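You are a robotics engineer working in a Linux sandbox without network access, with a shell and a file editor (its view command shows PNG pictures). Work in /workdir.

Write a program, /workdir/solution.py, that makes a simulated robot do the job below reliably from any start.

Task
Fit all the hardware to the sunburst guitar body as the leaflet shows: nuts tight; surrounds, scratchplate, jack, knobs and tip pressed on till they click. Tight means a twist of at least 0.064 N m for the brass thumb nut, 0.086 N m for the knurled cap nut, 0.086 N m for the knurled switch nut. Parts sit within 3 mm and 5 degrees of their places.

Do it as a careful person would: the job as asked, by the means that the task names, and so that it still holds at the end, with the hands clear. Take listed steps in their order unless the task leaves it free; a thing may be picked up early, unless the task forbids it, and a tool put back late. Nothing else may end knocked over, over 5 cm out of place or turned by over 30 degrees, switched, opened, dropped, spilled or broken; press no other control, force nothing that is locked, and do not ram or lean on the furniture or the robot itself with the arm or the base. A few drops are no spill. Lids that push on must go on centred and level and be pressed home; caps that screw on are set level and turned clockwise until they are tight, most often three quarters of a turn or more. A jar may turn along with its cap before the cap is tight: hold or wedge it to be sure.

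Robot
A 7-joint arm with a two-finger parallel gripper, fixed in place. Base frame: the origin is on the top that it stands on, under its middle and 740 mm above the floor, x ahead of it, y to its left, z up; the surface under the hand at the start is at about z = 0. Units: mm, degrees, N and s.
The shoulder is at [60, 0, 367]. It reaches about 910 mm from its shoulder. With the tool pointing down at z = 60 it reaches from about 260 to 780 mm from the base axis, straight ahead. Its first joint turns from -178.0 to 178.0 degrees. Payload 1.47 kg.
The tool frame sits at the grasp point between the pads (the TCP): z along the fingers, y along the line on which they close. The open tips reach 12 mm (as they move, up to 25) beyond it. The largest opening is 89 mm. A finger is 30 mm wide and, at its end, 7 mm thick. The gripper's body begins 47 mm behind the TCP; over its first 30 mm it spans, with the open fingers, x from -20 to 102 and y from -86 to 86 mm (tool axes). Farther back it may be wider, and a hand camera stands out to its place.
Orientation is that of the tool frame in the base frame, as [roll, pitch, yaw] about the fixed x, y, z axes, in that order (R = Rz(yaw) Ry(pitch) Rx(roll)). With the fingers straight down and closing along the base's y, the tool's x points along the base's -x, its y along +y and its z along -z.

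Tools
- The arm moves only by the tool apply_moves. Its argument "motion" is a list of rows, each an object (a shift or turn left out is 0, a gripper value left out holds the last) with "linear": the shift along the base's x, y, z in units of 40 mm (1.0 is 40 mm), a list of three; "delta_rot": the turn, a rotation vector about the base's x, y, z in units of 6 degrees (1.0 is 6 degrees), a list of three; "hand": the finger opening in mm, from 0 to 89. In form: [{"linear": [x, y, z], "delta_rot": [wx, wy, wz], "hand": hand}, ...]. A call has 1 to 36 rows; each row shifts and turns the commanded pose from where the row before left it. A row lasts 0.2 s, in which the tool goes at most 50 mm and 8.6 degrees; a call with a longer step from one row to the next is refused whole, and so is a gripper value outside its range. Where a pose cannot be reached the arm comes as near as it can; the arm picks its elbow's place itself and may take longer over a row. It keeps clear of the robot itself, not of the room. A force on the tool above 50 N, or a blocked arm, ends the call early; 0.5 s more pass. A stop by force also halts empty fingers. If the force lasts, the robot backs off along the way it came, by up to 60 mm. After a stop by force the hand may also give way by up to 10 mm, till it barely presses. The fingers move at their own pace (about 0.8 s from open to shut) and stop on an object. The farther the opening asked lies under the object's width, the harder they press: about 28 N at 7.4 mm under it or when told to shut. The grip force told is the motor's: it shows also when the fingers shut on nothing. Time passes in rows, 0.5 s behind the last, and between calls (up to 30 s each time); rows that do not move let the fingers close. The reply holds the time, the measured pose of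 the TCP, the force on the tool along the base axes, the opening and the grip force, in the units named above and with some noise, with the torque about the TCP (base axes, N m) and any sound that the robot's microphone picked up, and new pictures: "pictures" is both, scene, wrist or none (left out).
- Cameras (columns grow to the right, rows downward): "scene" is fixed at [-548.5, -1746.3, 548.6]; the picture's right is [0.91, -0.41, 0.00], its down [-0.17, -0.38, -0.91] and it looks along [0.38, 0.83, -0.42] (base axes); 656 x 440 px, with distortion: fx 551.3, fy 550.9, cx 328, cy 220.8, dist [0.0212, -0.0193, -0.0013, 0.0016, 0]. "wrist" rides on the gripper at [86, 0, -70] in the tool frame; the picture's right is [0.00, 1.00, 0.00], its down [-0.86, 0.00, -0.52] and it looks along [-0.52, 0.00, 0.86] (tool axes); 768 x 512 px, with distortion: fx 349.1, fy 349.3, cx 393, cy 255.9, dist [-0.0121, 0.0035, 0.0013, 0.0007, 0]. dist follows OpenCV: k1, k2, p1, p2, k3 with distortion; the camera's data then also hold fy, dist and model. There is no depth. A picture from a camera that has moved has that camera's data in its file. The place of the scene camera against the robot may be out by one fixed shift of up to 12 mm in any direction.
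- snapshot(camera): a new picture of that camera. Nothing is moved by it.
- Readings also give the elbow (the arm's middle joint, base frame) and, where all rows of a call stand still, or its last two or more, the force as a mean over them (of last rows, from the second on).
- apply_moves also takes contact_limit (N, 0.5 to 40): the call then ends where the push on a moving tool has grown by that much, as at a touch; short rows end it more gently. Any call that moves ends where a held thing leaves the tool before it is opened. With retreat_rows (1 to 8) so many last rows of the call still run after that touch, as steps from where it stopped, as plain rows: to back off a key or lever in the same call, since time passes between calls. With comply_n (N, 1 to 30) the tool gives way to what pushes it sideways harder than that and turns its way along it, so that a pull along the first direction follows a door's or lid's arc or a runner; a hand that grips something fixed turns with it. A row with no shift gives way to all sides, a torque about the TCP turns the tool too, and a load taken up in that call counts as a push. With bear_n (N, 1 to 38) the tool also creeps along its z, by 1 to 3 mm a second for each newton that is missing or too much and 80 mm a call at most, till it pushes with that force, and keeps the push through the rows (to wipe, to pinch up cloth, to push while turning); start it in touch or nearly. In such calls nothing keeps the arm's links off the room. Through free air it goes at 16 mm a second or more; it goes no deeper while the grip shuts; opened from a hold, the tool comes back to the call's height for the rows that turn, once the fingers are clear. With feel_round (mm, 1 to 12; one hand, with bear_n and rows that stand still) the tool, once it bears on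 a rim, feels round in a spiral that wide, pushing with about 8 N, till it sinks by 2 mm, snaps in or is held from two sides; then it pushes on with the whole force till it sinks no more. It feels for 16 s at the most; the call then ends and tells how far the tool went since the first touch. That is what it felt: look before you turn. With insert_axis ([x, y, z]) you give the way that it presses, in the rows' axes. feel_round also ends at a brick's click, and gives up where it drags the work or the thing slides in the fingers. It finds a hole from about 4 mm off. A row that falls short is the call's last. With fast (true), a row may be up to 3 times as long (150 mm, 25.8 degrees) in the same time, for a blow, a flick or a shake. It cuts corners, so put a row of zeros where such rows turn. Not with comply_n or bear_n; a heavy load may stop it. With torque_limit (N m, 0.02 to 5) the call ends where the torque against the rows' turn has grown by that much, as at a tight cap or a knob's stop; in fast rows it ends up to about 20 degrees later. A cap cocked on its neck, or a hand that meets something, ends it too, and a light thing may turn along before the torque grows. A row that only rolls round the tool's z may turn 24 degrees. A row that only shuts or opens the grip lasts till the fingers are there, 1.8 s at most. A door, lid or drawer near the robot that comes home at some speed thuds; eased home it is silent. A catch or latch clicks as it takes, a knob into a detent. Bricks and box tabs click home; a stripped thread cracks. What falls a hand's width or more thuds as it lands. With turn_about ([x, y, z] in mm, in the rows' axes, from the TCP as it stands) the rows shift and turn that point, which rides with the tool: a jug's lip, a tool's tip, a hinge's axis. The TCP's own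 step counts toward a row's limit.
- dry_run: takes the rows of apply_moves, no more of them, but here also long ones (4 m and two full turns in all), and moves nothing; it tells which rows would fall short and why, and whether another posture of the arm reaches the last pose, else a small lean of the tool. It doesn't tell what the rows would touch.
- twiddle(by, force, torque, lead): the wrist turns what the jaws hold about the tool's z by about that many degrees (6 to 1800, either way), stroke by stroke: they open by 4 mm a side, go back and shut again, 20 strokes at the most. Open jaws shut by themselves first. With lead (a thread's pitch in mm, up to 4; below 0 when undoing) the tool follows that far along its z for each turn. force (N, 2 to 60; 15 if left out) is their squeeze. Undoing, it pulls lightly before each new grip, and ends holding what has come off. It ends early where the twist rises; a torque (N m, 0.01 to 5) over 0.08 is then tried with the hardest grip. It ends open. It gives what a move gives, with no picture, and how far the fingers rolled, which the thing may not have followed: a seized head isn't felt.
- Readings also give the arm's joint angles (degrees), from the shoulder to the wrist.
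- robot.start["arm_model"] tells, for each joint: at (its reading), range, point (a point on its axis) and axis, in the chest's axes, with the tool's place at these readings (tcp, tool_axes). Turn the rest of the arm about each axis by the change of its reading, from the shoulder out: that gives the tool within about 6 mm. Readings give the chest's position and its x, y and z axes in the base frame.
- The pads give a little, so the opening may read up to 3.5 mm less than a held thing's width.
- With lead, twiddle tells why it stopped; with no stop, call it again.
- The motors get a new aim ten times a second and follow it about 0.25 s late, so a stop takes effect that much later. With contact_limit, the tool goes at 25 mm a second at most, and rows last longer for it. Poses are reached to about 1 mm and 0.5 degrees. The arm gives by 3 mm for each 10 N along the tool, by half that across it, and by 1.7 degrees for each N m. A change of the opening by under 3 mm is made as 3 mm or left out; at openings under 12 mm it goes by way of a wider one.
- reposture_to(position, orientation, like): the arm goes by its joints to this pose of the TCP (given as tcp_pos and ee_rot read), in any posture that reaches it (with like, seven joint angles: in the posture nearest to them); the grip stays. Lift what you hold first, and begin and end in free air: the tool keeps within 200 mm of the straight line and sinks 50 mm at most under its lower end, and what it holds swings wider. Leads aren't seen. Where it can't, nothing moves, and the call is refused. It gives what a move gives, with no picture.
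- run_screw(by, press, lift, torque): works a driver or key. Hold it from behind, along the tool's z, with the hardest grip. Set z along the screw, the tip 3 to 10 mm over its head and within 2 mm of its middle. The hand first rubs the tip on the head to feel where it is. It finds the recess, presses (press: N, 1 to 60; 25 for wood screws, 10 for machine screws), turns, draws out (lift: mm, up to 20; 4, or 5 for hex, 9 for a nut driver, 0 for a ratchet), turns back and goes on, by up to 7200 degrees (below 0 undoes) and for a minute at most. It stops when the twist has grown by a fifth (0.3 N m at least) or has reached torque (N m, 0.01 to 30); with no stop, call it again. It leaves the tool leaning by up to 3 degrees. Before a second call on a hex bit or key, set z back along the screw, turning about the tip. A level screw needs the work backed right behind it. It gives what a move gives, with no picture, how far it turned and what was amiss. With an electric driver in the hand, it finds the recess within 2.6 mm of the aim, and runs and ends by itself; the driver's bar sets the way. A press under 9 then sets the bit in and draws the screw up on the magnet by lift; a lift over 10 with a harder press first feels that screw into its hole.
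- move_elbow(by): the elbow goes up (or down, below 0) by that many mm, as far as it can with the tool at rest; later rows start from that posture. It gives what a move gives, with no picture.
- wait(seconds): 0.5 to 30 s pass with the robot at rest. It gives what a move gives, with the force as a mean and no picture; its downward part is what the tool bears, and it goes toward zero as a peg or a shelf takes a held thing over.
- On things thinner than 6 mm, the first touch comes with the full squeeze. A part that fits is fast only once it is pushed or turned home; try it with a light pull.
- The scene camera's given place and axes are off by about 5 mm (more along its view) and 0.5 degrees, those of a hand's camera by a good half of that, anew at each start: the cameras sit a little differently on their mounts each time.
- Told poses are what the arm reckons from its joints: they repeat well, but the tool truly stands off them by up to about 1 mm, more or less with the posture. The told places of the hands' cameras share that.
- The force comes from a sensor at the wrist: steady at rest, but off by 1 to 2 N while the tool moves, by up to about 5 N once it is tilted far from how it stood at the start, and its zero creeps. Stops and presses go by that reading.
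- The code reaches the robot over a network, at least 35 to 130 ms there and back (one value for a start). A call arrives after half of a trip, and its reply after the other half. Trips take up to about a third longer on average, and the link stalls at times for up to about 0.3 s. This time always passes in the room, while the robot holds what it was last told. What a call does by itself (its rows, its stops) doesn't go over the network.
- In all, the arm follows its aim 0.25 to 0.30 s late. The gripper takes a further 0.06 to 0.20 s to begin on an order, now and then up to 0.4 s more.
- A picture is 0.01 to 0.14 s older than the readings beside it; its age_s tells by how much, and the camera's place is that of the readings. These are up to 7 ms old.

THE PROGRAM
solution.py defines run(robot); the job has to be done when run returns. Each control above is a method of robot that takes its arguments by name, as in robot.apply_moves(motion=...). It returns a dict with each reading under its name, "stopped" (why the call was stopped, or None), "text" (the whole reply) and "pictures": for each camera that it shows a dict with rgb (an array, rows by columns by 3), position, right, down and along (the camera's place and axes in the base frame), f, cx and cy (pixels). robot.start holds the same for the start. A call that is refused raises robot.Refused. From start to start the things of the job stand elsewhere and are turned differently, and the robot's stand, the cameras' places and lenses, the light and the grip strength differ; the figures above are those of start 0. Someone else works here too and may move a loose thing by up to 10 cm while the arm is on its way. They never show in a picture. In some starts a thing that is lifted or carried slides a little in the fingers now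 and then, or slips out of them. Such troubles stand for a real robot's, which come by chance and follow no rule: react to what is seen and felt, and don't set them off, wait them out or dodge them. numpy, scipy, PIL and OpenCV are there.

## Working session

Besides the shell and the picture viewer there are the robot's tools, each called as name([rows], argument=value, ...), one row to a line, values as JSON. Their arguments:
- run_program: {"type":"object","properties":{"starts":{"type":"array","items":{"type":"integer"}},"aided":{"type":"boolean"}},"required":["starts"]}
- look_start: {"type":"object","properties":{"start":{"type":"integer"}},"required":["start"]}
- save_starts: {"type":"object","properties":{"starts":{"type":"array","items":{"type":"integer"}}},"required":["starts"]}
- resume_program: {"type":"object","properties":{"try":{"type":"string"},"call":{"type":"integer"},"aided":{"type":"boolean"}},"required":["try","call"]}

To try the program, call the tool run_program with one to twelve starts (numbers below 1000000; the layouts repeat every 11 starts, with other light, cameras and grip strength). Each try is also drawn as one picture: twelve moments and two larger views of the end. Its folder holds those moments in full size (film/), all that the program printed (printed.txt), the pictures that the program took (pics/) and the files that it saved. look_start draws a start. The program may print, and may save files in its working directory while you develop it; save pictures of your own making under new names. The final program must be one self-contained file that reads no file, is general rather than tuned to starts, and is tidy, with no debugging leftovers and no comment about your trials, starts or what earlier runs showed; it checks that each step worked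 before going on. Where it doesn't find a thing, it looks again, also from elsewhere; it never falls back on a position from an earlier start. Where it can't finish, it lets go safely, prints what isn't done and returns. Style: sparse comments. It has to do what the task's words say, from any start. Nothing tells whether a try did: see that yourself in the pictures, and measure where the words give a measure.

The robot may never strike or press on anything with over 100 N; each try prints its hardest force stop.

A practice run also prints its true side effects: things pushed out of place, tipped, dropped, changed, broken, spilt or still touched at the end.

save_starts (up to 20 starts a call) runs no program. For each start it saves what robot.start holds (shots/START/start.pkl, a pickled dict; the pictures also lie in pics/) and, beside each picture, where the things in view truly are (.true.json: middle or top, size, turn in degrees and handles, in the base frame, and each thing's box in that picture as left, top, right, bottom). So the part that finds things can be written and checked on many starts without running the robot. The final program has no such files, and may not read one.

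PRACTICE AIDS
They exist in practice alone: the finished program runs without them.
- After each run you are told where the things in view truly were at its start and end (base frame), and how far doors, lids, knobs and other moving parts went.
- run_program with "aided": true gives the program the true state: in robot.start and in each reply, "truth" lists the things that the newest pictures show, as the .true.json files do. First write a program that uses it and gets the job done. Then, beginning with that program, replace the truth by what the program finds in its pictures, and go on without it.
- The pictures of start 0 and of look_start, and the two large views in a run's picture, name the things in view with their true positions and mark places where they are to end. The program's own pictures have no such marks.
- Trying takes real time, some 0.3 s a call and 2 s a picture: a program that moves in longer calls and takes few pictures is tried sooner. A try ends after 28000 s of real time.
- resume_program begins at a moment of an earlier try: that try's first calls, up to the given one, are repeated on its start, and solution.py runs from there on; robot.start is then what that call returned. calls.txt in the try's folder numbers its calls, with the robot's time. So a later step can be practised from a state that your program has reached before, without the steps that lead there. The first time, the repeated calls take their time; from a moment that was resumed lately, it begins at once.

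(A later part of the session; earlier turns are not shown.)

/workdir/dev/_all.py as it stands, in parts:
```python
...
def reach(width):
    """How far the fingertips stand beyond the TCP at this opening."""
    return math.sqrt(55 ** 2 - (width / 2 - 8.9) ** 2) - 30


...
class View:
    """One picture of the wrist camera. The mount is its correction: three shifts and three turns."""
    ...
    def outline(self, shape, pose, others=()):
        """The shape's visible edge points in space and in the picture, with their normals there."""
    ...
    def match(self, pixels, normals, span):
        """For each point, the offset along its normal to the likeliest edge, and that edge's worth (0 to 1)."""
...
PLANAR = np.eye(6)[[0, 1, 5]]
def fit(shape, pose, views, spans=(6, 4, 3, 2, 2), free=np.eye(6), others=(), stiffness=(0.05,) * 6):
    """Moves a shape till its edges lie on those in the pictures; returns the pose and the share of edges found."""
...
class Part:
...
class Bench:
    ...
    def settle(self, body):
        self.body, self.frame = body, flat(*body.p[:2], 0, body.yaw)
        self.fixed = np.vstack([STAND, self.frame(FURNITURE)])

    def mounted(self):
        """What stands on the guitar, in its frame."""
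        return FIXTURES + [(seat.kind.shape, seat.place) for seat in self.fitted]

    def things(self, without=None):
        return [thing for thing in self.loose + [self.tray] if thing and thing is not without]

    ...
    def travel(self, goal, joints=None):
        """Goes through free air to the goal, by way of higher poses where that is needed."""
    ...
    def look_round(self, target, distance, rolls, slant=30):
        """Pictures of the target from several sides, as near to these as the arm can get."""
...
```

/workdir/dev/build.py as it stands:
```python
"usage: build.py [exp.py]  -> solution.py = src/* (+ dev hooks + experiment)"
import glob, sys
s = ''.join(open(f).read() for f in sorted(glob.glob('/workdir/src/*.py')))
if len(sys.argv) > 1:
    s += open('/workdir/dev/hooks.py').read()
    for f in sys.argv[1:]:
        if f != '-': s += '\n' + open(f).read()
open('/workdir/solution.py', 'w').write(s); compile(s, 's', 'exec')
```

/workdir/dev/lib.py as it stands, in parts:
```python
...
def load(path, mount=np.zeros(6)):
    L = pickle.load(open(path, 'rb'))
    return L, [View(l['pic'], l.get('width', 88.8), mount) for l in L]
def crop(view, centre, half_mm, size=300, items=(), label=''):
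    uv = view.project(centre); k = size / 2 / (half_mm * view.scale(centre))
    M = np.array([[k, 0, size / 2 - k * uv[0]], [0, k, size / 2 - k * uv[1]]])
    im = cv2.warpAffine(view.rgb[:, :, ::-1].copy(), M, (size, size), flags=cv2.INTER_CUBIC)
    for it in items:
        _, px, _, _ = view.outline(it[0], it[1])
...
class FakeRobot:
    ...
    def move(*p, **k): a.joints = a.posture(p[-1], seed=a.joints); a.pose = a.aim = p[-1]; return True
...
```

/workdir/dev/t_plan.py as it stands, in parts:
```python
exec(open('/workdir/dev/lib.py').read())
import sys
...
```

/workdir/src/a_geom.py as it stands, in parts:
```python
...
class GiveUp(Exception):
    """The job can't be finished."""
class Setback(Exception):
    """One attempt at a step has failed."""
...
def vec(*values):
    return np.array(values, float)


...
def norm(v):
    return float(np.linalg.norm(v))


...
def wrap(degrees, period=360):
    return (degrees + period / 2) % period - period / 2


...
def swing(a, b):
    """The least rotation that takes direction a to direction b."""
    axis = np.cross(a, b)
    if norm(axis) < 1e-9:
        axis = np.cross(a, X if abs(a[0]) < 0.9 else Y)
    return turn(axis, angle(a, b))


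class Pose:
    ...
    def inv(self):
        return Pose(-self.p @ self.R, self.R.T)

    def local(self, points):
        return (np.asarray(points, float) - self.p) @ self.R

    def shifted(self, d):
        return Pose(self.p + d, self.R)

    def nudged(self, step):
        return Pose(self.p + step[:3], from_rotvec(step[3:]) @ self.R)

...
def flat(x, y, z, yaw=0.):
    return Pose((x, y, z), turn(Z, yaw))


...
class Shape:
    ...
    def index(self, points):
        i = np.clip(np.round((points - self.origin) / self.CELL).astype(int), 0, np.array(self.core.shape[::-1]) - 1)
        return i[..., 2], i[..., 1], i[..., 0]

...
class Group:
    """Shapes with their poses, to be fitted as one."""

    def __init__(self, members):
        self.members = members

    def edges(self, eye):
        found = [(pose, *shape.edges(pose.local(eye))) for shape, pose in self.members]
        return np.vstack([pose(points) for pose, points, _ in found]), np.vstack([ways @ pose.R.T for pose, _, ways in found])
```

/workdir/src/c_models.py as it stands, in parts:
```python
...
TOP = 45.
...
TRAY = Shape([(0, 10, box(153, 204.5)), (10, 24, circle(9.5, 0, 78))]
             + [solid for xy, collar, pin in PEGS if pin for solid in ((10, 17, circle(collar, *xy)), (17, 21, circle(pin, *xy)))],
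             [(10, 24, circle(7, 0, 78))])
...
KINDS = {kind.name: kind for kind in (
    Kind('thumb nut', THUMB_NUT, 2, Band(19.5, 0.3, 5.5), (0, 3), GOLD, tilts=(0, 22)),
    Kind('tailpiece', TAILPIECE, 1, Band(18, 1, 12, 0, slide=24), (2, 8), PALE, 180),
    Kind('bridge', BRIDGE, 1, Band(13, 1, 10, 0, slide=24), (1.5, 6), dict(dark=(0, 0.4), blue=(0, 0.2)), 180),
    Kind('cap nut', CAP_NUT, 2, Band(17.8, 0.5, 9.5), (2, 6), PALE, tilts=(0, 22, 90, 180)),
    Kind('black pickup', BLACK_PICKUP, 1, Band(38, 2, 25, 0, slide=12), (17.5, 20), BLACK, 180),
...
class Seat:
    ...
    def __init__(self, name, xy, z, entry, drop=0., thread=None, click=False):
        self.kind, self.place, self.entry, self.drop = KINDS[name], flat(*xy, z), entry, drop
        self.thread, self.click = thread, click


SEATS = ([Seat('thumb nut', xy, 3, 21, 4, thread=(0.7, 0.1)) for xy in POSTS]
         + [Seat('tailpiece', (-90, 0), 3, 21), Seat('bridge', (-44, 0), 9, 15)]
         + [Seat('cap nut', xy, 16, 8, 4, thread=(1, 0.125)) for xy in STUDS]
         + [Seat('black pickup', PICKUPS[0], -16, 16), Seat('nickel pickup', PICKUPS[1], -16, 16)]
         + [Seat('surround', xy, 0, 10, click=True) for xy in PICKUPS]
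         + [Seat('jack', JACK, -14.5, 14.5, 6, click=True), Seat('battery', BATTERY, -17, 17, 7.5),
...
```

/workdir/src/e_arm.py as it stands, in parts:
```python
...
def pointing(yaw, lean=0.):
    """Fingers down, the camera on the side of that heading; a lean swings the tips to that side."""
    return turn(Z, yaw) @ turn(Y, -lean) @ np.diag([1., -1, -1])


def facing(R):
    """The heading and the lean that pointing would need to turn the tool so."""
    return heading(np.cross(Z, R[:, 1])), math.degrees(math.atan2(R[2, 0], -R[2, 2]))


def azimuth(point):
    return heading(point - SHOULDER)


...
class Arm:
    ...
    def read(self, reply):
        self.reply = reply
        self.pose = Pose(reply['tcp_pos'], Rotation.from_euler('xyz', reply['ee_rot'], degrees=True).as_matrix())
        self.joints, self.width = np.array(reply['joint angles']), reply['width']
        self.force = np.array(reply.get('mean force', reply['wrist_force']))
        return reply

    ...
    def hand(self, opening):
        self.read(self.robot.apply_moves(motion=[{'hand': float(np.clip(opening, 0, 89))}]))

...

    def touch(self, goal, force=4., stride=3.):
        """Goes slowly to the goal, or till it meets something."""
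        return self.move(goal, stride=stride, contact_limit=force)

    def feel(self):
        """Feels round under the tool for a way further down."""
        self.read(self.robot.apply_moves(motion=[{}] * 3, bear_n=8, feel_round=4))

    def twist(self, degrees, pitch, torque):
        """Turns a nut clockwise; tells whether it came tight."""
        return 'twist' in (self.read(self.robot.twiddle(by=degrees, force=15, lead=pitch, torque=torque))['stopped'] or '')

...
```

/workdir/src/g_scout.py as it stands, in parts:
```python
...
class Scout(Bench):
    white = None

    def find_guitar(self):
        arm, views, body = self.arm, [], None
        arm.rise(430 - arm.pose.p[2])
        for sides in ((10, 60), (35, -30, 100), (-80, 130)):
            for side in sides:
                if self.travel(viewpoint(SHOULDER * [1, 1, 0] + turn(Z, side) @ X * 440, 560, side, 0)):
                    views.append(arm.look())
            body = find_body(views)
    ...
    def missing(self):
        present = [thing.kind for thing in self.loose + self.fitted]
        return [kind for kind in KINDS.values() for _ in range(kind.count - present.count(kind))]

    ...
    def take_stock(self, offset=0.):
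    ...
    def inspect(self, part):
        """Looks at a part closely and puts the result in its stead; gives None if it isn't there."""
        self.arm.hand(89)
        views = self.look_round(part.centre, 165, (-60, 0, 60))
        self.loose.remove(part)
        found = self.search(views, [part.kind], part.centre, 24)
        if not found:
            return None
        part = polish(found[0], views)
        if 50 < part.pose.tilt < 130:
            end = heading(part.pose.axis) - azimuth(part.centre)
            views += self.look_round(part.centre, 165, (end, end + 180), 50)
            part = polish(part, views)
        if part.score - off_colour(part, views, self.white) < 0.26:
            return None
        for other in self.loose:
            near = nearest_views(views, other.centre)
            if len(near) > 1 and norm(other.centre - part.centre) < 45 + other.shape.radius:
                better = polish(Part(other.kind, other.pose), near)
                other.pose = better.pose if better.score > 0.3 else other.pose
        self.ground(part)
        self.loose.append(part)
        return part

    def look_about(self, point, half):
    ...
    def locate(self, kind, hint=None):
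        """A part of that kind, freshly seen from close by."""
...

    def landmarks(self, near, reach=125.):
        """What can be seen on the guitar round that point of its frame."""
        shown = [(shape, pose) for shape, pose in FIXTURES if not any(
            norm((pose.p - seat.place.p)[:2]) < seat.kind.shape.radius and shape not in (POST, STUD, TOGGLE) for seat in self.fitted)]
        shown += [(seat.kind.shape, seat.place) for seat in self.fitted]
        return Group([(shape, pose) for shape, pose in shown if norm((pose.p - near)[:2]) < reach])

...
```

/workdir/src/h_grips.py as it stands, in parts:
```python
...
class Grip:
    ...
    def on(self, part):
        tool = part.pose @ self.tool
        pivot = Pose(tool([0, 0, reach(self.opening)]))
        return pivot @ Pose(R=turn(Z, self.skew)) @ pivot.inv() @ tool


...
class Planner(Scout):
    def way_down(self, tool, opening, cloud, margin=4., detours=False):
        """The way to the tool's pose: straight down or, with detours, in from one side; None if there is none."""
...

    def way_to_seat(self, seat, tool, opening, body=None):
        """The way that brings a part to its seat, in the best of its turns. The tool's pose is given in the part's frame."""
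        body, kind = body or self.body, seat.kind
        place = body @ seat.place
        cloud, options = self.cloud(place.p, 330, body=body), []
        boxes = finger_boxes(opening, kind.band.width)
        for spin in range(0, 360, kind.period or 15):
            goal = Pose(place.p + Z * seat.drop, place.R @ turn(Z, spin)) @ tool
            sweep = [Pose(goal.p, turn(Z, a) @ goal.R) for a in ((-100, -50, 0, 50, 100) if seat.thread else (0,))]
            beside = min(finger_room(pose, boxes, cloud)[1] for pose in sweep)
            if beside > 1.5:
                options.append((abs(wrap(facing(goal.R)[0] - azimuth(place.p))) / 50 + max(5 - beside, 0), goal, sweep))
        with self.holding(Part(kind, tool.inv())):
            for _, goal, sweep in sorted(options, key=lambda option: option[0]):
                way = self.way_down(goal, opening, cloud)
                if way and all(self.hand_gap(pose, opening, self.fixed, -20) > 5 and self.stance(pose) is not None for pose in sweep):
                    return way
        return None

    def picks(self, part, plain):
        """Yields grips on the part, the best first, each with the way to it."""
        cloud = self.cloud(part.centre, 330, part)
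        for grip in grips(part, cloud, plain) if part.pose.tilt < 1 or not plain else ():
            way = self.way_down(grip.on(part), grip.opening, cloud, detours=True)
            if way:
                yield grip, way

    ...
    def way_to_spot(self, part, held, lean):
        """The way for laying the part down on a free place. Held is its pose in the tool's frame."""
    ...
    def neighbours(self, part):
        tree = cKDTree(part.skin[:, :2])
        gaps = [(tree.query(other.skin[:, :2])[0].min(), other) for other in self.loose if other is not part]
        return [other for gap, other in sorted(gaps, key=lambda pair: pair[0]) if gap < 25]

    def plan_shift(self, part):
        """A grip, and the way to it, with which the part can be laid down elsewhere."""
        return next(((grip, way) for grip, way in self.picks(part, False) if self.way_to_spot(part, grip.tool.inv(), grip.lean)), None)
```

```bash
cd /workdir
cat > src/i_hand.py <<'E'


# ---------------------------------------------------------------- taking, carrying and laying down

class Handler(Planner):
    def go(self, way):
        if not self.travel(way.top, way.joints):
            self.check_grip()
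            raise Setback('the way is barred')
        self.check_grip()

    def check_grip(self):
        if self.held and self.arm.width < self.held.kind.band.width - 5:
            self.lost, self.held = self.arm.pose(self.held.centre), None
            raise Setback('the part has left the fingers')

    def descend(self, way, goal, force=4., beyond=0.):
        """Follows the way to a goal near its own, or till it meets something; tells how far above the goal it ends."""
        arm = self.arm
        poses = [Pose(pose.p + goal.p - way.goal.p, goal.R) for pose in way.poses[1:-1]]
        poses += [goal.shifted(Z * 9)] * (arm.pose.p[2] > goal.p[2] + 12)
        if not poses or arm.move(*poses, stride=5, contact_limit=force + 2):
            arm.touch(goal.shifted(-Z * beyond), force)
        return arm.pose.p[2] - goal.p[2]

    def leave(self, way):
        """Goes back along the way, from wherever on it the tool is."""
        here = self.arm.pose
        offset = (here.p - way.goal.p) * [1, 1, 0] * (norm((here.p - way.goal.p)[:2]) < 12)
        poses = [Pose(pose.p + offset, here.R) for pose in way.poses[-2::-1] if pose.p[2] > here.p[2] - 1]
        if poses:
            self.arm.move(*poses, stride=14)
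        self.check_grip()

    def take(self, part, grip, way):
        arm, width = self.arm, part.kind.band.width
        arm.hand(grip.opening)
        self.go(way)
        view, others = arm.look(), [(other.shape, other.pose) for other in self.things(part)]
        if len(view.outline(part.shape, part.pose, others)[0]) > 25:
            pose, score = fit(part.shape, part.pose, [view], (7, 5, 3, 2), PLANAR, others, (1.,) * 6)
            if score < 0.5 * part.score or norm(pose.p - part.pose.p) > 4:
                raise Setback(f'the {part.kind.name} is no longer there')
            part.pose = pose
        goal = grip.on(part)
        if self.descend(way, goal, beyond=1.5 * (part.kind.tips[0] < 0 and part.pose.tilt < 1)) > max(grip.bite - 2, 2):
            self.leave(way)
            raise Setback(f'the fingers met something above the {part.kind.name}')
        miss = goal.local(arm.pose.p) * [1, 0, 1]
        arm.hand(0)
        if not width - 5 < arm.width < width + 2.5:
            arm.hand(grip.opening)
            self.leave(way)
            raise Setback(f'the fingers missed the {part.kind.name}')
        self.loose.remove(part)
        self.held = Part(part.kind, grip.tool.inv().shifted(-miss))
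        self.leave(way)

    def lay(self, lean):
        """Lays the held part on a free place."""
        arm, held = self.arm, self.held
        part = Part(held.kind, arm.pose @ held.pose)
        way = self.way_to_spot(part, held.pose, lean)
        if not way:
            raise GiveUp(f'there is no room for the {held.kind.name}')
        self.go(way)
        self.descend(way, way.goal, 3, beyond=3)
        self.check_grip()
        part.pose, part.merit, self.held = arm.pose @ held.pose, 9., None
        self.loose.append(part)
        arm.hand(held.kind.band.width + 18)
        self.leave(way)

    def shift(self, *parts):
        """Lays the first of these parts that can be gripped on a free place, as upright as can be."""
        for part in parts:
            if self.plan_shift(part):
                part = part if part is self.seen else self.inspect(part)
                plan = part and self.plan_shift(part)
                if not plan:
                    raise Setback('a part has moved')
                self.take(part, *plan)
                return self.lay(plan[0].lean)
        raise Setback(f'the fingers have no room at the {parts[0].kind.name}')

    def fetch(self, seat):
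        """Takes a part for the seat in a plain grip, and gives the way to the seat. What hinders is laid aside first."""
        for _ in range(7):
            part = self.locate(seat.kind)
            riders = self.riders(part)
            for grip, way in itertools.islice(() if riders else self.picks(part, True), 12):
                if self.way_to_seat(seat, grip.tool):
                    self.take(part, grip, way)
                    return self.way_to_seat(seat, grip.tool)
            self.shift(*riders or [part] + self.neighbours(part))
        raise Setback(f'the {seat.kind.name} does not lie right')

    def see_held(self, view):
        """Finds how the part sits in the fingers; tells whether that is still about as it was taken."""
        held, tool = self.held, self.arm.pose
        free = np.kron(np.eye(2), tool.R.T)[[0, 1, 2, 4, 5] if held.kind.period else [0, 1, 2]]
        pose, score = fit(held.shape, tool @ held.pose, [view], (6, 4, 3, 2, 2), free, stiffness=(2, 2, 12, 15, 15, 15))
        held.pose, held.score = tool.inv() @ pose, score
        return score > 0.2
E
cat > src/j_job.py <<'E'


# ---------------------------------------------------------------- the job

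class Fitter(Handler):
    def aim(self, seat, spin):
        """Looks at the seat and the held part; gives the tool's pose with the part on its seat."""
        view = self.arm.look()
        if not self.see_held(view):
            raise Setback(f'the {seat.kind.name} has turned in the fingers')
        self.sight(view, seat.place.p, [(self.held.shape, self.arm.pose @ self.held.pose)])
        return self.body @ seat.place @ spin @ self.held.pose.inv()

    def insert(self, seat, way):
        """Lowers the held part onto its seat; gives how far above its place it stays."""
        arm = self.arm
        self.go(way)
        spin = Pose(R=((self.body @ seat.place).inv() @ way.goal @ self.held.pose).R)
        spin = flat(0, 0, 0, round(spin.yaw / (seat.kind.period or 1)) * (seat.kind.period or 1))
        for _ in range(3):
            home = self.aim(seat, spin)
            arm.move(home.shifted(Z * (seat.entry + 16)), stride=12)
            self.check_grip()
            home = self.aim(seat, spin)
            arm.move(home.shifted(Z * (seat.entry + 5)), stride=6)
            arm.touch(home.shifted(Z * (seat.drop - 1.5 * (not seat.drop))), 4)
            self.check_grip()
            if arm.pose.p[2] - home.p[2] > max(seat.drop + 1.5, seat.entry - 6):
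                arm.feel()
                self.check_grip()
            if arm.pose.p[2] - home.p[2] < (seat.entry + seat.drop) / 2 + 0.5:
                return home
            self.leave(way)
        raise Setback(f'the {seat.kind.name} does not go onto its seat')

    def screw(self, seat, home):
        arm = self.arm
        for _ in range(4):
            arm.move(Pose(arm.pose.p, swing(arm.pose.axis, -Z) @ arm.pose.R))
            if arm.twist(1800, *seat.thread):
                return True
        return False

    def push(self, depth=20.):
        """A firm, slow push downward; tells whether it clicked."""
        arm = self.arm
        arm.touch(arm.pose.shifted(-Z * depth), 38 - np.clip(arm.force[2], 0, 30), 1.2)
        return arm.clicked()

    def press(self, seat, point, opening):
        """Presses with the fingertips on a point of the seated part; tells whether it clicked."""
        arm, point = self.arm, self.body(point)
        way = self.way_to_press(point, opening)
        if not way:
            raise Setback(f'the fingers cannot get onto the {seat.kind.name}')
        arm.hand(opening)
        self.go(way)
        self.descend(way, way.goal.shifted(Z * seat.drop), 4, beyond=seat.drop + 3)
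        clicked = arm.clicked() or self.push()
        self.leave(way)
        return clicked

    def gap(self, seat):
        """How far above its place the part is seen to sit; None if it isn't seen there."""
        view = self.arm.look()
        self.sight(view, seat.place.p, [(seat.kind.shape, self.body @ seat.place)])
        others = [(shape, self.body @ pose) for shape, pose in self.mounted()]
        found = [fit(Group([(seat.kind.shape, seat.place)]), self.body.shifted(Z * z), [view], (4, 3, 2), np.eye(6)[[2]], others)
                 for z in np.arange(-2, seat.entry, 2.)]
        pose, score = max(found, key=lambda fitted: fitted[1])
        return pose.p[2] - TOP if score > 0.2 else None

    def mount(self, seat):
        arm = self.arm
        way = self.fetch(seat)
        home = self.insert(seat, way)
        fast = arm.clicked() or not (seat.thread or seat.click)
        if seat.thread:
            fast = self.screw(seat, home)
        elif not fast and not seat.drop:
            fast = self.push()
        self.held = None
        arm.hand(seat.kind.band.width + 9)
        self.leave(way)
        if seat.click and not fast:
            fast = self.press(seat, *seat.press)
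        self.gap(seat)
        if not fast:
            raise GiveUp(f'the {seat.kind.name} is not fast')
        self.fitted.append(seat)
E
python3 - <<'E'
s=open('src/h_grips.py').read()
s=s.replace('''    def way_to_seat(self, seat, tool, opening, body=None):''','''    def way_to_seat(self, seat, tool, body=None):''')
s=s.replace('''        place = body @ seat.place
        cloud, options = self.cloud(place.p, 330, body=body), []
''','''        place, opening = body @ seat.place, kind.band.width + 9
        cloud, options = self.cloud(place.p, 330, body=body), []
''')
s=s.replace('''    def picks(self, part, plain):''','''    def way_to_press(self, point, opening, body=None):
        """The way that sets the fingertips on that point of the guitar; open fingers stand in line with the neck."""
        body = body or self.body
        cloud = self.cloud(point, 330, body=body)
        yaws = body.yaw + np.arange(90, 450, 180 if opening else 30)
        for yaw in sorted(yaws, key=lambda yaw: abs(wrap(yaw - azimuth(point)))):
            way = self.way_down(Pose(point + Z * reach(opening), pointing(yaw)), opening, cloud)
            if way:
                return way
        return None

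    def picks(self, part, plain):''')
open('src/h_grips.py','w').write(s)

s=open('src/g_scout.py').read()
a=s.index('    def landmarks(')
s=s[:a]+'''    def landmarks(self, near, reach):
        """What can be seen on the guitar round that point of its frame."""
        return Group([(shape, pose) for shape, pose in self.mounted() if norm((pose.p - near)[:2]) < reach])

    def sight(self, view, near, others=()):
        """Corrects the guitar's pose by what a close picture shows round that point of its frame."""
        marks = self.landmarks(near, 110)
        others = list(others) + [(shape, self.body @ pose) for shape, pose in marks.members if len(shape.bulk)]
        body, score = fit(marks, self.body, [view], (7, 5, 3, 2, 2), PLANAR, others, (1, 1, 1, 1, 1, 30))
        self.sighted = score
        if score < 0.15:
            raise Setback('the guitar body is not where it was')
        self.body = body

    def spot_guitar(self):
        self.arm.hand(89)
        views = self.look_round(self.body([-20, 0, 0]), 260, (-50, 50), 25)
        marks = self.landmarks(np.zeros(3), 250)
        starts = [self.body.nudged(vec(*self.body.R @ (du, dv, 0), 0, 0, spin))
                  for du, dv, spin in itertools.product((0, -8, 8), (0, -8, 8), (0, -4, 4))]
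        body, score = max((fit(marks, start, views, (8, 5, 3, 2), PLANAR) for start in starts), key=lambda found: found[1])
        if score < 0.25:
            raise GiveUp('the guitar body is no longer where it was')
        self.body = body
'''
s=s.replace("    white = None\n","    white = seen = lost = None\n")
s=s.replace('''        self.loose.append(part)
        return part
''','''        part.merit, self.seen = 9., part
        self.loose.append(part)
        return part
''')
open('src/g_scout.py','w').write(s)

s=open('src/a_geom.py').read()
s=s.replace('''        return np.vstack([pose(points) for pose, points, _ in found]), np.vstack([ways @ pose.R.T for pose, _, ways in found])
''','''        points, ways = np.vstack([pose(points) for pose, points, _ in found]), np.vstack([ways @ pose.R.T for pose, _, ways in found])
        return points[points[:, 2] > -0.1], ways[points[:, 2] > -0.1]
''').replace('"""Shapes with their poses, to be fitted as one."""','"""Shapes with their poses, to be fitted as one; what lies below their common floor is hidden."""')
open('src/a_geom.py','w').write(s)

s=open('src/c_models.py').read()
s=s.replace('''        self.thread, self.click = thread, click
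''','''        self.thread, self.click = thread, click
        top = self.kind.shape.high[2]
        self.press = (self.place([13, 5, top]), 0) if name == 'scratchplate' else (self.place([0, 0, top]), 41 * (name == 'surround'))
''')
open('src/c_models.py','w').write(s)

s=open('src/e_arm.py').read()
s=s.replace("def touch(self, goal, force=4., stride=3.):","def touch(self, goal, force=4., stride=2.):")
open('src/e_arm.py','w').write(s)
E
cat > dev/hooks.py <<'E'

# ---- development hooks
import pickle, time, traceback, sys, os, functools
np.set_printoptions(suppress=True, precision=1, linewidth=190)
LOG = []; TAG = ['']; JOB = [None]; CALLS = [0]
_out = open('out.txt', 'w'); _raw = open('raw.txt', 'w')
def say(*a):
    print(*a, file=_out, flush=True); print('##', *a, file=_raw, flush=True)
_look = Arm.look
def look(self):
    v = _look(self); j = JOB[0]
    pic = dict(self.reply['pictures']['wrist'])
    LOG.append(dict(tag=TAG[0], pic=pic, width=self.width, q=self.joints, p=self.pose.p, R=self.pose.R, truth=self.reply.get('truth'), mount=self.mount.copy(), time=self.reply['time'],
                    body=j and j.body and (j.body.p, j.body.R), held=j and j.held and (j.held.kind.name, j.held.pose.p, j.held.pose.R), n=j and len(j.fitted)))
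    v.index = len(LOG) - 1
    os.makedirs('v', exist_ok=True); l = LOG[-1]; pic['rgb'] = cv2.imencode('.png', pic['rgb'])[1]
    return v
Arm.look = look
def save(): pickle.dump(LOG, open('log.pkl', 'wb'))
class Spy:
    def __init__(s, r): s.r, s.start, s.Refused = r, r.start, r.Refused
    def __getattr__(s, n):
        f = getattr(s.r, n)
        def g(**k):
            CALLS[0] += 1
            try: r = f(**k)
            except s.Refused as e: print(CALLS[0], n, 'REFUSED', e, file=_raw); raise
            m = k.get('motion', []); o = {a: b for a, b in k.items() if a not in ('motion', 'like', 'orientation', 'position')}
            d = sum((np.array(x.get('linear', [0, 0, 0])) * 40 for x in m), np.zeros(3))
            t = ' ; '.join(l for l in r['text'].split('\n') if not re.match(r'(time|tcp_pos|ee_rot|wrist_force|moment|width|grasp_force|joint angles|elbow|chest|mean force|truth|picture|New pic)', l))
            if 'tcp_pos' in r:
                b = JOB[0] and JOB[0].body; p = b.local(r['tcp_pos']) if b else vec(*r['tcp_pos'])
                print(CALLS[0], f"t{r['time']:.0f}", n[:5], len(m), d if d.any() else '', m[0].get('hand', '') if m else '', o or '', '->', p, vec(*r['ee_rot']), 'F', vec(*r['wrist_force']), 'Mz', r['moment'][2], 'w', r['width'], t[:400], file=_raw, flush=True)
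            else: print(CALLS[0], n, t[:200], file=_raw, flush=True)
            return r
        return g
def state(j):
    P = lambda p: p and (p.p, p.R)
    return dict(mount=j.arm.mount, frame=P(j.frame), body=P(j.body), tray=j.tray and P(j.tray.pose), white=j.white, n=len(j.fitted), extra={k: v for k, v in vars(j).items() if isinstance(v, (int, float))},
                loose=[(p.kind.name, P(p.pose), p.merit, p.score) for p in j.loose], time=j.arm.reply['time'])
def restore(j, s):
    j.arm.mount = s['mount']; j.settle(Pose(*s['frame']).shifted(Z * TOP)); j.body = Pose(*s['body']); j.white = s['white']; vars(j).update(s['extra'])
    j.tray = Part(None, Pose(*s['tray']), TRAY); j.fitted = SEATS[:s['n']]
    for n, p, m, sc in s['loose']:
        j.loose.append(Part(KINDS[n], Pose(*p))); j.loose[-1].merit, j.loose[-1].score = m, sc
CK = []
def checkpoint(j):
    CK.append(state(j)); pickle.dump(CK, open('ck.pkl', 'wb')); say(f'CK n={len(j.fitted)} t={CK[-1]["time"]} call={CALLS[0]}')
def resume(j, robot):
    import glob
    for f in sorted(glob.glob('/workdir/runs/*/ck.pkl'))[::-1]:
        for s in pickle.load(open(f, 'rb')):
            if abs(s['time'] - robot.start['time']) < 0.06: restore(j, s); say('resumed', f, s['n']); return True
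    raise RuntimeError('no checkpoint at %s' % robot.start['time'])
TN={'brass thumb nut':'thumb nut','knurled cap nut':'cap nut','knurled switch nut':'switch nut','black switch washer':'washer','gold volume knob':'gold knob','black tone knob':'black knob','amber switch tip':'tip','round jack cup':'jack','guitar bridge':'bridge','guitar tailpiece':'tailpiece','nickel humbucker':'nickel pickup','black humbucker':'black pickup','cream pickup surround':'surround','blue block battery':'battery','cream scratchplate':'scratchplate'}
def tr(j, kind, c):
    T = [t for t in (LOG[-1]['truth'] or []) if TN.get(t['name']) == kind.name] if LOG else []
    if not T: return ''
    t = min(T, key=lambda t: norm(vec(*t['centre']) - c))
    return f"[true-est {(vec(*t['centre']) - c) @ j.body.R} t{t.get('tilt')}]"
def spy(cls, name, after):
    f = getattr(cls, name)
    @functools.wraps(f)
    def g(j, *a, **k):
        old = TAG[0]; TAG[0] = name
        try: r = f(j, *a, **k)
        except (Setback, GiveUp) as e:
            if not hasattr(e, 'said'): e.said = 1; say(f'  !! {name} t{j.arm.reply["time"]:.0f} v{len(LOG)-1}:', e)
            raise
        finally: TAG[0] = old
        m = after(j, r, *a, **k)
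        if m: say(f'  {name}', m)
        return r
    setattr(cls, name, g)
spy(Scout, 'inspect', lambda j, r, p: f'v{len(LOG)-1} {p.kind.name} ' + (f'{j.frame.local(r.centre)} t{r.pose.tilt:.0f} s{r.score:.2f} {tr(j, r.kind, r.centre)}' if r else 'GONE'))
spy(Scout, 'take_stock', lambda j, r, *a: f'{len(j.loose)} missing {[k.name for k in j.missing()]}')
spy(Scout, 'look_about', lambda j, r, p, h: f'v{len(LOG)-1} {j.frame.local(p)} missing {[k.name for k in j.missing()]}')
spy(Scout, 'spot_guitar', lambda j, r: f'{j.frame.local(j.body.p)} {wrap(j.body.yaw - j.frame.yaw):.1f}')
spy(Handler, 'take', lambda j, r, p, g, w: f'{p.kind.name} lean {facing(w.goal.R)[1]:.0f}>{g.lean:.0f} roll {wrap(facing(w.goal.R)[0]-azimuth(w.goal.p)):.0f} bite {g.bite:.1f} w{j.arm.width} miss {j.held.pose.p - g.tool.inv().p}')
spy(Handler, 'lay', lambda j, r, l: f'{j.frame.local(j.loose[-1].centre)} t{j.loose[-1].pose.tilt:.0f}')
spy(Fitter, 'aim', lambda j, r, s, sp: f'v{len(LOG)-1} held {j.held.pose.p} t{(j.arm.pose @ j.held.pose).tilt:.1f} s{j.held.score:.2f} {tr(j, s.kind, j.arm.pose(j.held.centre))} body {j.frame.local(j.body.p)[:2]} {wrap(j.body.yaw - j.frame.yaw):.2f} s{j.sighted:.2f}')
spy(Fitter, 'insert', lambda j, r, s, w: f'off {(j.arm.pose.p - r.p) @ j.body.R} F{j.arm.force} clicked {j.arm.clicked()}')
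spy(Fitter, 'screw', lambda j, r, s, h: f'{r} off {(j.arm.pose.p - h.p) @ j.body.R}')
spy(Fitter, 'push', lambda j, r, *a: f'{r} F{j.arm.force} tip h {j.arm.pose.p[2] - TOP - reach(j.arm.width):.1f}')
spy(Fitter, 'gap', lambda j, r, s: f'v{len(LOG)-1} {r and round(r, 1)} {tr(j, s.kind, (j.body @ s.place)(s.kind.shape.centre))}')
def guarded(f):
    def run(robot):
        t = time.time()
        if 'arm_model' not in robot.start:
            robot.start['arm_model'] = pickle.load(open('/workdir/shots/0/start.pkl', 'rb'))['arm_model']
        try: f(Spy(robot))
        except Exception: say(traceback.format_exc()); print('CRASH', traceback.format_exc()[-200:])
        say('real time', round(time.time() - t)); save()
    return run
E
cat > dev/x10.py <<'E'
UPTO = 4
@guarded
def run(robot):
    j = JOB[0] = Fitter(Arm(robot))
    if robot.start['time'] > 5: resume(j, robot)
    else:
        j.find_guitar(); j.take_stock(); checkpoint(j)
    for seat in SEATS[len(j.fitted):UPTO]:
        say('==', seat.kind.name)
        j.mount(seat); checkpoint(j)
E
python3 - <<'E'
s=open('/workdir/dev/lib.py').read()
s=s.replace("    L = pickle.load(open(path, 'rb'))\n    return L, [View(l['pic'], l.get('width', 88.8), mount) for l in L]","    L = pickle.load(open(path, 'rb'))\n    return L, [View(l['pic'], l.get('width', 88.8), mount) for l in L]\ndef vw(l):\n    pic=dict(l['pic'])\n    if pic['rgb'].ndim<3: pic['rgb']=cv2.imdecode(pic['rgb'],1)\n    v=View(pic,l['width'],l['mount']); v.l=l; v.arm=Pose(l['p'],l['R']); v.body=l.get('body') and Pose(*l['body']); return v\ndef rlog(r): return pickle.load(open(glob.glob(f'/workdir/runs/{r}*/log.pkl')[0],'rb'))")
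open('/workdir/dev/lib.py','w').write(s)
s=open('/workdir/dev/hooks.py').read()
s=s.replace("os.makedirs('v', exist_ok=True); l = LOG[-1]; ","")
open('/workdir/dev/hooks.py','w').write(s)
E
python3 dev/build.py dev/x10.py; ls runs | tail -3; df -h /workdir | tail -1; du -sh runs
```

```text
020_start7
020_start8
020_start9
/dev/vda        252G  2.5G   79G   3% /
1.1G	runs
```

run_program(starts=[0], aided=true)

```text
start 0: the program ran to its end; ended at 168 s after 84 calls; force stops 0; side effects: none; picture: runs/021_start0/film.png
truly, at the start (base frame, mm): guitar bridge middle [36.0, -245.0, 7.0], turned 120.0 degrees; guitar tailpiece middle [370.0, -140.0, 7.0], turned -91.0 degrees; nickel humbucker middle [291.0, 432.0, 13.0], turned 80.0 degrees; blue block battery middle [528.0, -243.0, 9.0], turned 82.0 degrees; black switch washer middle [313.0, -304.0, 18.0], turned -90.0 degrees; brass thumb nut middle [283.0, -239.0, 13.0], turned -81.0 degrees; knurled cap nut middle [261.0, -200.0, 23.0], turned -90.0 degrees; brass thumb nut middle [210.0, -280.0, 13.0], turned -93.0 degrees; knurled cap nut middle [246.0, -272.0, 16.0], turned -85.0 degrees; cream pickup surround middle [470.0, 500.0, 4.0], turned 28.0 degrees; cream scratchplate middle [451.0, -272.0, 7.0], turned 104.0 degrees; knurled switch nut middle [330.0, -199.0, 17.0], turned -86.0 degrees; amber switch tip middle [524.0, -305.0, 6.0], turned -138.0 degrees; gold volume knob middle [459.0, -293.0, 21.0], turned 173.0 degrees; gold volume knob middle [265.0, -151.0, 8.0], turned 129.0 degrees; black tone knob middle [552.0, -139.0, 8.0], turned -115.0 degrees
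truly, at the end (base frame, mm): guitar bridge middle [36.0, -245.0, 7.0], turned 120.0 degrees; guitar tailpiece middle [370.0, -140.0, 7.0], turned -91.0 degrees; nickel humbucker middle [291.0, 432.0, 13.0], turned 80.0 degrees; blue block battery middle [528.0, -243.0, 9.0], turned 82.0 degrees; black switch washer middle [313.0, -304.0, 18.0], turned -90.0 degrees; brass thumb nut middle [283.0, -239.0, 13.0], turned -81.0 degrees; knurled cap nut middle [261.0, -200.0, 23.0], turned -90.0 degrees; brass thumb nut middle [210.0, -280.0, 13.0], turned -93.0 degrees; knurled cap nut middle [246.0, -272.0, 16.0], turned -85.0 degrees; cream pickup surround middle [470.0, 500.0, 4.0], turned 28.0 degrees; cream scratchplate middle [451.0, -272.0, 7.0], turned 104.0 degrees; knurled switch nut middle [330.0, -199.0, 17.0], turned -86.0 degrees; gold volume knob middle [459.0, -293.0, 21.0], turned 173.0 degrees; gold volume knob middle [265.0, -151.0, 8.0], turned 129.0 degrees; black tone knob middle [552.0, -139.0, 8.0], turned -115.0 degrees; black tone knob middle [157.0, -250.0, 8.0], turned 125.0 degrees
CRASH es += [goal.shifted(Z * 9)] * (arm.pose.p[2] > goal.p[2] + 12)
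             ~~~~~~~~~~~~~~~~~~~~~~^~~~~~~~~~~~~~~~~~~~~~~~~~~~~~~~~~
TypeError: can't multiply sequence by non-int of type 'numpy.bool'
```

```bash
cd /workdir; cat runs/021_start0/out.txt | head -20; grep -n "\] \* (" src/*.py | head -20; tail -3 runs/021_start0/calls.txt
```

```text
  take_stock 20 missing []
CK n=0 t=119.7 call=74
== thumb nut
  inspect v37 thumb nut [356.5 -52.5  12.9] t0 s0.68 [true-est [ 0.5 -0.5  0.1] t0]
Traceback (most recent call last):
  File "solution.py", line 1765, in run
    try: f(Spy(robot))
         ~^^^^^^^^^^^^
  File "solution.py", line 1779, in run
    j.mount(seat); checkpoint(j)
    ~~~~~~~^^^^^^
  File "solution.py", line 1659, in mount
    way = self.fetch(seat)
  File "solution.py", line 1573, in fetch
    self.take(part, grip, way)
    ~~~~~~~~~^^^^^^^^^^^^^^^^^
  File "solution.py", line 1740, in g
    try: r = f(j, *a, **k)
             ~^^^^^^^^^^^^
  File "solution.py", line 1526, in take
src/a_geom.py:134:    return outline[i] + side[i] * (1 - (ends[i] - s) / length[i])[:, None], unit(side[i])
src/f_bench.py:133:                stops = [raised(arm.pose, arm.joints, rise)] * (rise > 0) + way + [raised(goal, joints, rise)] * (rise > 0)
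src/i_hand.py:21:        poses += [goal.shifted(Z * 9)] * (arm.pose.p[2] > goal.p[2] + 12)
src/i_hand.py:29:        offset = (here.p - way.goal.p) * [1, 1, 0] * (norm((here.p - way.goal.p)[:2]) < 12)
82 166.1 s apply_moves
83 167.0 s reposture_to
84 167.9 s apply_moves
```

```bash
cd /workdir; python3 - <<'E'
s=open('src/i_hand.py').read()
s=s.replace("""        poses += [goal.shifted(Z * 9)] * (arm.pose.p[2] > goal.p[2] + 12)
""","""        if arm.pose.p[2] > goal.p[2] + 12:
            poses.append(goal.shifted(Z * 9))
""")
open('src/i_hand.py','w').write(s)
E
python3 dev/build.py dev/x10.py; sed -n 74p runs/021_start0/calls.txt
```

```text
74 119.7 s apply_moves
```

resume_program(try="021_start0", call=74, aided=true)

```text
start 0: the program ran to its end; ended at 434 s after 61 calls; force stops 0; side effects: none; picture: runs/022_start0/film.png
truly, at the start (base frame, mm): guitar bridge middle [36.0, -245.0, 7.0], turned 120.0 degrees; guitar tailpiece middle [370.0, -140.0, 7.0], turned -91.0 degrees; nickel humbucker middle [291.0, 432.0, 13.0], turned 80.0 degrees; blue block battery middle [528.0, -243.0, 9.0], turned 82.0 degrees; black switch washer middle [313.0, -304.0, 18.0], turned -90.0 degrees; brass thumb nut middle [283.0, -239.0, 13.0], turned -81.0 degrees; knurled cap nut middle [261.0, -200.0, 23.0], turned -90.0 degrees; brass thumb nut middle [210.0, -280.0, 13.0], turned -93.0 degrees; knurled cap nut middle [246.0, -272.0, 16.0], turned -85.0 degrees; cream pickup surround middle [470.0, 500.0, 4.0], turned 28.0 degrees; cream scratchplate middle [451.0, -272.0, 7.0], turned 104.0 degrees; knurled switch nut middle [330.0, -199.0, 17.0], turned -86.0 degrees; amber switch tip middle [524.0, -305.0, 6.0], turned -138.0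 degrees; gold volume knob middle [459.0, -293.0, 21.0], turned 173.0 degrees; gold volume knob middle [265.0, -151.0, 8.0], turned 129.0 degrees; black tone knob middle [552.0, -139.0, 8.0], turned -115.0 degrees
truly, at the end (base frame, mm): guitar bridge middle [36.0, -245.0, 7.0], turned 120.0 degrees; guitar tailpiece middle [370.0, -140.0, 7.0], turned -91.0 degrees; nickel humbucker middle [291.0, 432.0, 13.0], turned 80.0 degrees; blue block battery middle [528.0, -243.0, 9.0], turned 82.0 degrees; black switch washer middle [313.0, -304.0, 18.0], turned -90.0 degrees; brass thumb nut middle [372.0, 162.0, 51.0], turned -63.0 degrees; knurled cap nut middle [261.0, -200.0, 23.0], turned -90.0 degrees; brass thumb nut middle [298.0, 162.0, 55.0], turned -171.0 degrees; knurled cap nut middle [247.0, -272.0, 16.0], turned -85.0 degrees; cream pickup surround middle [470.0, 500.0, 4.0], turned 28.0 degrees; cream scratchplate middle [451.0, -272.0, 7.0], turned 104.0 degrees; gold volume knob middle [459.0, -293.0, 21.0], turned 173.0 degrees; gold volume knob middle [265.0, -151.0, 8.0], turned 129.0 degrees; black tone knob middle [552.0, -139.0, 8.0], turned -115.0 degrees; black tone knob middle [157.0, -250.0, 8.0], turned 125.0 degrees; round jack cup middle [337.0, -243.0, 21.0], turned 21.0 degrees
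CRASH  in run
    j.mount(seat); checkpoint(j)
    ~~~~~~~^^^^^^
  File "solution.py", line 1674, in mount
    raise GiveUp(f'the {seat.kind.name} is not fast')
<run_path>.GiveUp: the thumb nut is not fast
```

```bash
cd /workdir; head -24 runs/022_start0/out.txt; grep -n -A40 "== thumb nut" runs/022_start0/raw.txt | tail -48 | grep -v "^[0-9]*-##" | cut -c1-330 | tail -24
```

```text
resumed /workdir/runs/021_start0/ck.pkl 0
== thumb nut
  inspect v2 thumb nut [356.7 -52.4  12.9] t0 s0.71 [true-est [ 0.3 -0.7  0.1] t0]
  take thumb nut lean 0>0 roll 62 bite 4.8 w20.0 miss [0.1 0.  0.1]
  aim v4 held [-0.2  0.  25.6] t0.1 s0.60 [true-est [ 0.2 -0.4  0.2] t0] body [-0.2 -0.1] -0.02 s0.57
  aim v5 held [-0.1  0.1 25.5] t0.1 s0.63 [true-est [-0.1 -0.6 -0.6] t0] body [-0.2 -0.1] -0.08 s0.55
  insert off [0.3 0.1 4.7] F[ 0.  -0.5  0.3] clicked False
  screw True off [ 1.1 -0.5 -0.2]
  gap v6 0.7 [true-est [-0.3 -0.7  0.1] t0]
CK n=1 t=299.0 call=28
== thumb nut
  inspect v9 thumb nut [ 397.5 -125.2   12.9] t0 s0.69 [true-est [ 0.3 -0.9  0.1] t0]
  take thumb nut lean 0>0 roll -28 bite 4.8 w19.2 miss [0.3 0.  1.8]
  aim v11 held [ 0.5 -0.  27.4] t0.1 s0.66 [true-est [-0.3  0.1  0.2] t0] body [-0.3  0.4] 0.00 s0.54
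  aim v12 held [ 0.4  0.  27.3] t0.1 s0.64 [true-est [-0.5 -0.6 -0.7] t0] body [-0.2  0.3] -0.04 s0.49
  insert off [ 0.6 -0.9  4.9] F[-0.2  0.4  0.3] clicked False
  screw False off [0.8 0.1 3.5]
  gap v13 4.8 [true-est [ 0.2 -0.2  4.1] t0]
Traceback (most recent call last):
  File "solution.py", line 1766, in run
    try: f(Spy(robot))
         ~^^^^^^^^^^^^
  File "solution.py", line 1780, in run
    j.mount(seat); checkpoint(j)
50-38 t319 repos 0    -> [ 397.4 -125.5   45.8] [-179.9   -0.1  -89.9] F [ 0.3  0.2 -0.1] Mz 0.01 w 28.8 
51-39 t319 apply 1   {'pictures': 'wrist'} -> [ 396.6 -125.    45.5] [-179.9   -0.1  -89.9] F [ 0.   0.4 -0.1] Mz 0.01 w 28.8 joints allow a turn about the tool's z of: [190.0, -250.0]
52-40 t322 apply 10 [  0.2  -0.7 -45.8]  {'contact_limit': 6.0} -> [ 398.7 -124.8    0.2] [-179.9   -0.1  -89.9] F [-0.2  0.2  0.1] Mz 0.01 w 28.8 joints allow a turn about the tool's z of: [200.0, -260.0]
53-41 t324 apply 5 [ 0.   1.4 -9.5]  {'contact_limit': 4.0} -> [ 397.  -124.8   -7.5] [179.7   0.1 -90. ] F [0.  0.2 0.7] Mz 0.01 w 28.4 joints allow a turn about the tool's z of: [200.0, -260.0] ; stopped in row 5: the force on the tool changed by as much as was asked; the commanded pose now lies on the row's line, as far along
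54-42 t325 apply 1  0.0  -> [ 397.1 -124.8   -7.5] [179.7   0.1 -90. ] F [0.3 0.1 0.1] Mz 0.0 w 19.2 joints allow a turn about the tool's z of: [200.0, -260.0]
55-43 t327 apply 4 [ 0.   0.  53.2]   -> [ 397.1 -124.9   46.2] [179.7   0.1 -90. ] F [ 0.1  0.1 -0.1] Mz 0.01 w 19.2 joints allow a turn about the tool's z of: [190.0, -250.0]
57-44 t329 repos 0    -> [210.4 103.6 155.3] [179.8  -0.1 -13.6] F [-0.1  0.  -0.1] Mz 0.0 w 19.2 
58-45 t331 repos 0    -> [-44.4 -36.9  87.8] [179.9  -0.1  30. ] F [-0.4  0.5  0.3] Mz 0.0 w 19.2 
59-46 t332 apply 1   {'pictures': 'wrist'} -> [-43.9 -37.2  87.3] [179.9  -0.1  29.9] F [0.  0.3 0.1] Mz 0.0 w 19.2 joints allow a turn about the tool's z of: [180.0, -190.0]
61-47 t333 apply 2 [  0.1   0.5 -19.9]   -> [-44.2 -37.7  68. ] [179.9   0.   30.4] F [-0.1  0.4  0.2] Mz 0.01 w 19.2 joints allow a turn about the tool's z of: [170.0, -180.0]
62-48 t334 apply 1   {'pictures': 'wrist'} -> [-44.1 -37.8  68.1] [179.9   0.   30.4] F [0.  0.4 0. ] Mz 0.01 w 19.2 joints allow a turn about the tool's z of: [170.0, -180.0]
64-49 t335 apply 2 [  0.3  -0.3 -11.8]   -> [-43.4 -37.3  56.2] [-179.7    0.3   29.9] F [0.  0.8 0. ] Mz 0.01 w 19.2 joints allow a turn about the tool's z of: [170.0, -170.0]
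65-50 t338 apply 11 [ -0.1   0.5 -21.9]  {'contact_limit': 4} -> [-43.3 -38.3  35.2] [180.    0.1  29.9] F [-0.2  0.4  0.3] Mz 0.0 w 19.2 joints allow a turn about the tool's z of: [220.0, -230.0] ; stopped in row 11: the force on the tool changed by as much as was asked; the commanded pose now lies on the row's line, as far alo
67-51 t339 apply 1    -> [-43.2 -38.4  35.2] [179.9  -0.2  29.9] F [-2.5 -0.4  1.2] Mz 0.0 w 19.2 joints allow a turn about the tool's z of: [220.0, -230.0]
68-52 t369 twidd 0   {'by': 1800, 'force': 15, 'lead': 0.7, 'torque': 0.1} -> [-43.1 -37.4  34.2] [179.7   0.  166.2] F [ 0.2  0.5 -0.1] Mz -0.01 w 20.0 fingers rolled: 200.0 ; strokes: 8 ; stopped: the arm has no room for the strokes
69-53 t370 apply 1    -> [-43.1 -37.4  34.2] [179.8   0.  166.2] F [0.2 0.5 0. ] Mz -0.01 w 20.0 joints allow a turn about the tool's z of: [0.0, -360.0]
70-54 t390 twidd 0   {'by': 1800, 'force': 15, 'lead': 0.7, 'torque': 0.1} -> [-43.1 -37.4  34. ] [179.8   0.  166.2] F [0.  0.6 0.7] Mz -0.01 w 20.0 fingers rolled: 0.0 ; strokes: 3 ; stopped: the arm has no room for the strokes
71-55 t390 apply 1    -> [-43.1 -37.4  34. ] [179.8   0.  166.2] F [0.  0.6 0.6] Mz -0.01 w 20.0 joints allow a turn about the tool's z of: [0.0, -360.0]
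72-56 t410 twidd 0   {'by': 1800, 'force': 15, 'lead': 0.7, 'torque': 0.1} -> [-43.1 -37.4  33.9] [179.8   0.  166.2] F [0.2 0.4 0.2] Mz 0.0 w 20.0 fingers rolled: 0.0 ; strokes: 3 ; stopped: the arm has no room for the strokes
73-57 t411 apply 1    -> [-43.1 -37.4  33.9] [179.8   0.  166.2] F [0.1 0.5 0.3] Mz -0.01 w 20.0 joints allow a turn about the tool's z of: [0.0, -360.0]
74-58 t431 twidd 0   {'by': 1800, 'force': 15, 'lead': 0.7, 'torque': 0.1} -> [-43.1 -37.3  33.8] [179.8   0.  166.2] F [0.4 0.8 0.2] Mz -0.01 w 20.0 fingers rolled: 0.0 ; strokes: 3 ; stopped: the arm has no room for the strokes
76-59 t432 apply 1  28.5  -> [-43.  -37.3  33.8] [179.8   0.  166.2] F [0.2 0.4 0.1] Mz 0.0 w 28.8 joints allow a turn about the tool's z of: [0.0, -360.0]
77-60 t433 apply 4 [ 0.   0.  53.9]   -> [-43.1 -37.3  33.8] [179.8   0.  166.2] F [0.1 0.4 0.1] Mz 0.0 w 28.8 out of reach, approached as far as the arm can: row 1 (row 1: the arm would meet the robot's body; short by 13.0 mm and 0.0 degrees) ; joints allow a turn about the tool's z of: [0.0, -360.0]
78-61 t434 apply 1   {'pictures': 'wrist'} -> [-43.1 -37.3  33.8] [179.8   0.  166.2] F [0.1 0.4 0.1] Mz 0.0 w 28.8 joints allow a turn about the tool's z of: [0.0, -360.0]
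```

```bash
cd /workdir; grep twidd runs/022_start0/raw.txt | head -3 | cut -c1-420; grep -B3 twidd runs/022_start0/raw.txt | head -3 | cut -c1-250; ls runs/022_start0 runs/022_start0/film; python3 - <<'E'
exec(open('/workdir/dev/lib.py').read())
L=rlog('022')
for i in (4,5,6,11,12,13): print(i, L[i]['q'], L[i]['p'])
E
```

```text
23 t219 twidd 0   {'by': 1800, 'force': 15, 'lead': 0.7, 'torque': 0.1} -> [-43.7  36.7  31.3] [180.   -0.1 179.2] F [ 0.2  0.1 -0.2] Mz -0.01 w 30.4 fingers rolled: 1110.0 ; strokes: 7
25 t296 twidd 0   {'by': 1800, 'force': 15, 'lead': 0.7, 'torque': 0.1} -> [-43.   36.5  28.3] [-179.9   -0.9  -82. ] F [0.1 0.1 0.1] Mz 0.01 w 30.0 fingers rolled: 1029.0 ; strokes: 8 ; stopped: the twist at the wrist rose to the torque asked for
52 t369 twidd 0   {'by': 1800, 'force': 15, 'lead': 0.7, 'torque': 0.1} -> [-43.1 -37.4  34.2] [179.7   0.  166.2] F [ 0.2  0.5 -0.1] Mz -0.01 w 20.0 fingers rolled: 200.0 ; strokes: 8 ; stopped: the arm has no room for the strokes
21 t156 apply 11 [ -0.3   0.5 -21.7]  {'contact_limit': 4} -> [-43.8  37.1  33.2] [179.8   0.   29.7] F [ 0.  -0.5  0.3] Mz 0.01 w 19.6 joints allow a turn about the tool's z of: [230.0, -220.0] ; stopped in row 11: the force on the tool changed by a
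##   insert off [0.3 0.1 4.7] F[ 0.  -0.5  0.3] clicked False
22 t157 apply 1    -> [-43.8  37.1  33.2] [179.8  -0.1  29.7] F [ 0.2 -0.2  0. ] Mz 0.01 w 19.6 joints allow a turn about the tool's z of: [230.0, -220.0]
runs/022_start0:
calls.txt
ck.pkl
film
film.png
log.pkl
out.txt
pics
printed.txt
raw.txt
solution.py

runs/022_start0/film:
00_0s.png
01_19s.png
02_37s.png
03_55s.png
04_75s.png
05_92s.png
06_105s.png
07_128s.png
08_151s.png
09_312s.png
10_390s.png
11_434s.png
4 [  7.7   2.   19.5 153.4  -2.   24.7  -1.1] [372.5 162.4 132.5]
5 [  7.9   6.7  18.3 153.3  -6.5  20.3   2.2] [372.6 162.1 111.2]
6 [ 60.9   2.2 -32.9 153.3   0.8  25.1 109.3] [372.2 161.1 132.7]
11 [ 33.5  -8.7   0.7 165.9   0.   22.7   4.3] [298.5 161.5 132.3]
12 [ 33.5  -3.5   0.9 165.9  -0.2  17.7   4.1] [298.2 162.4 113.1]
13 [122.   34.2 -71.5 158.2  75.4  33.5 175.3] [298.6 161.3  78.8]
```

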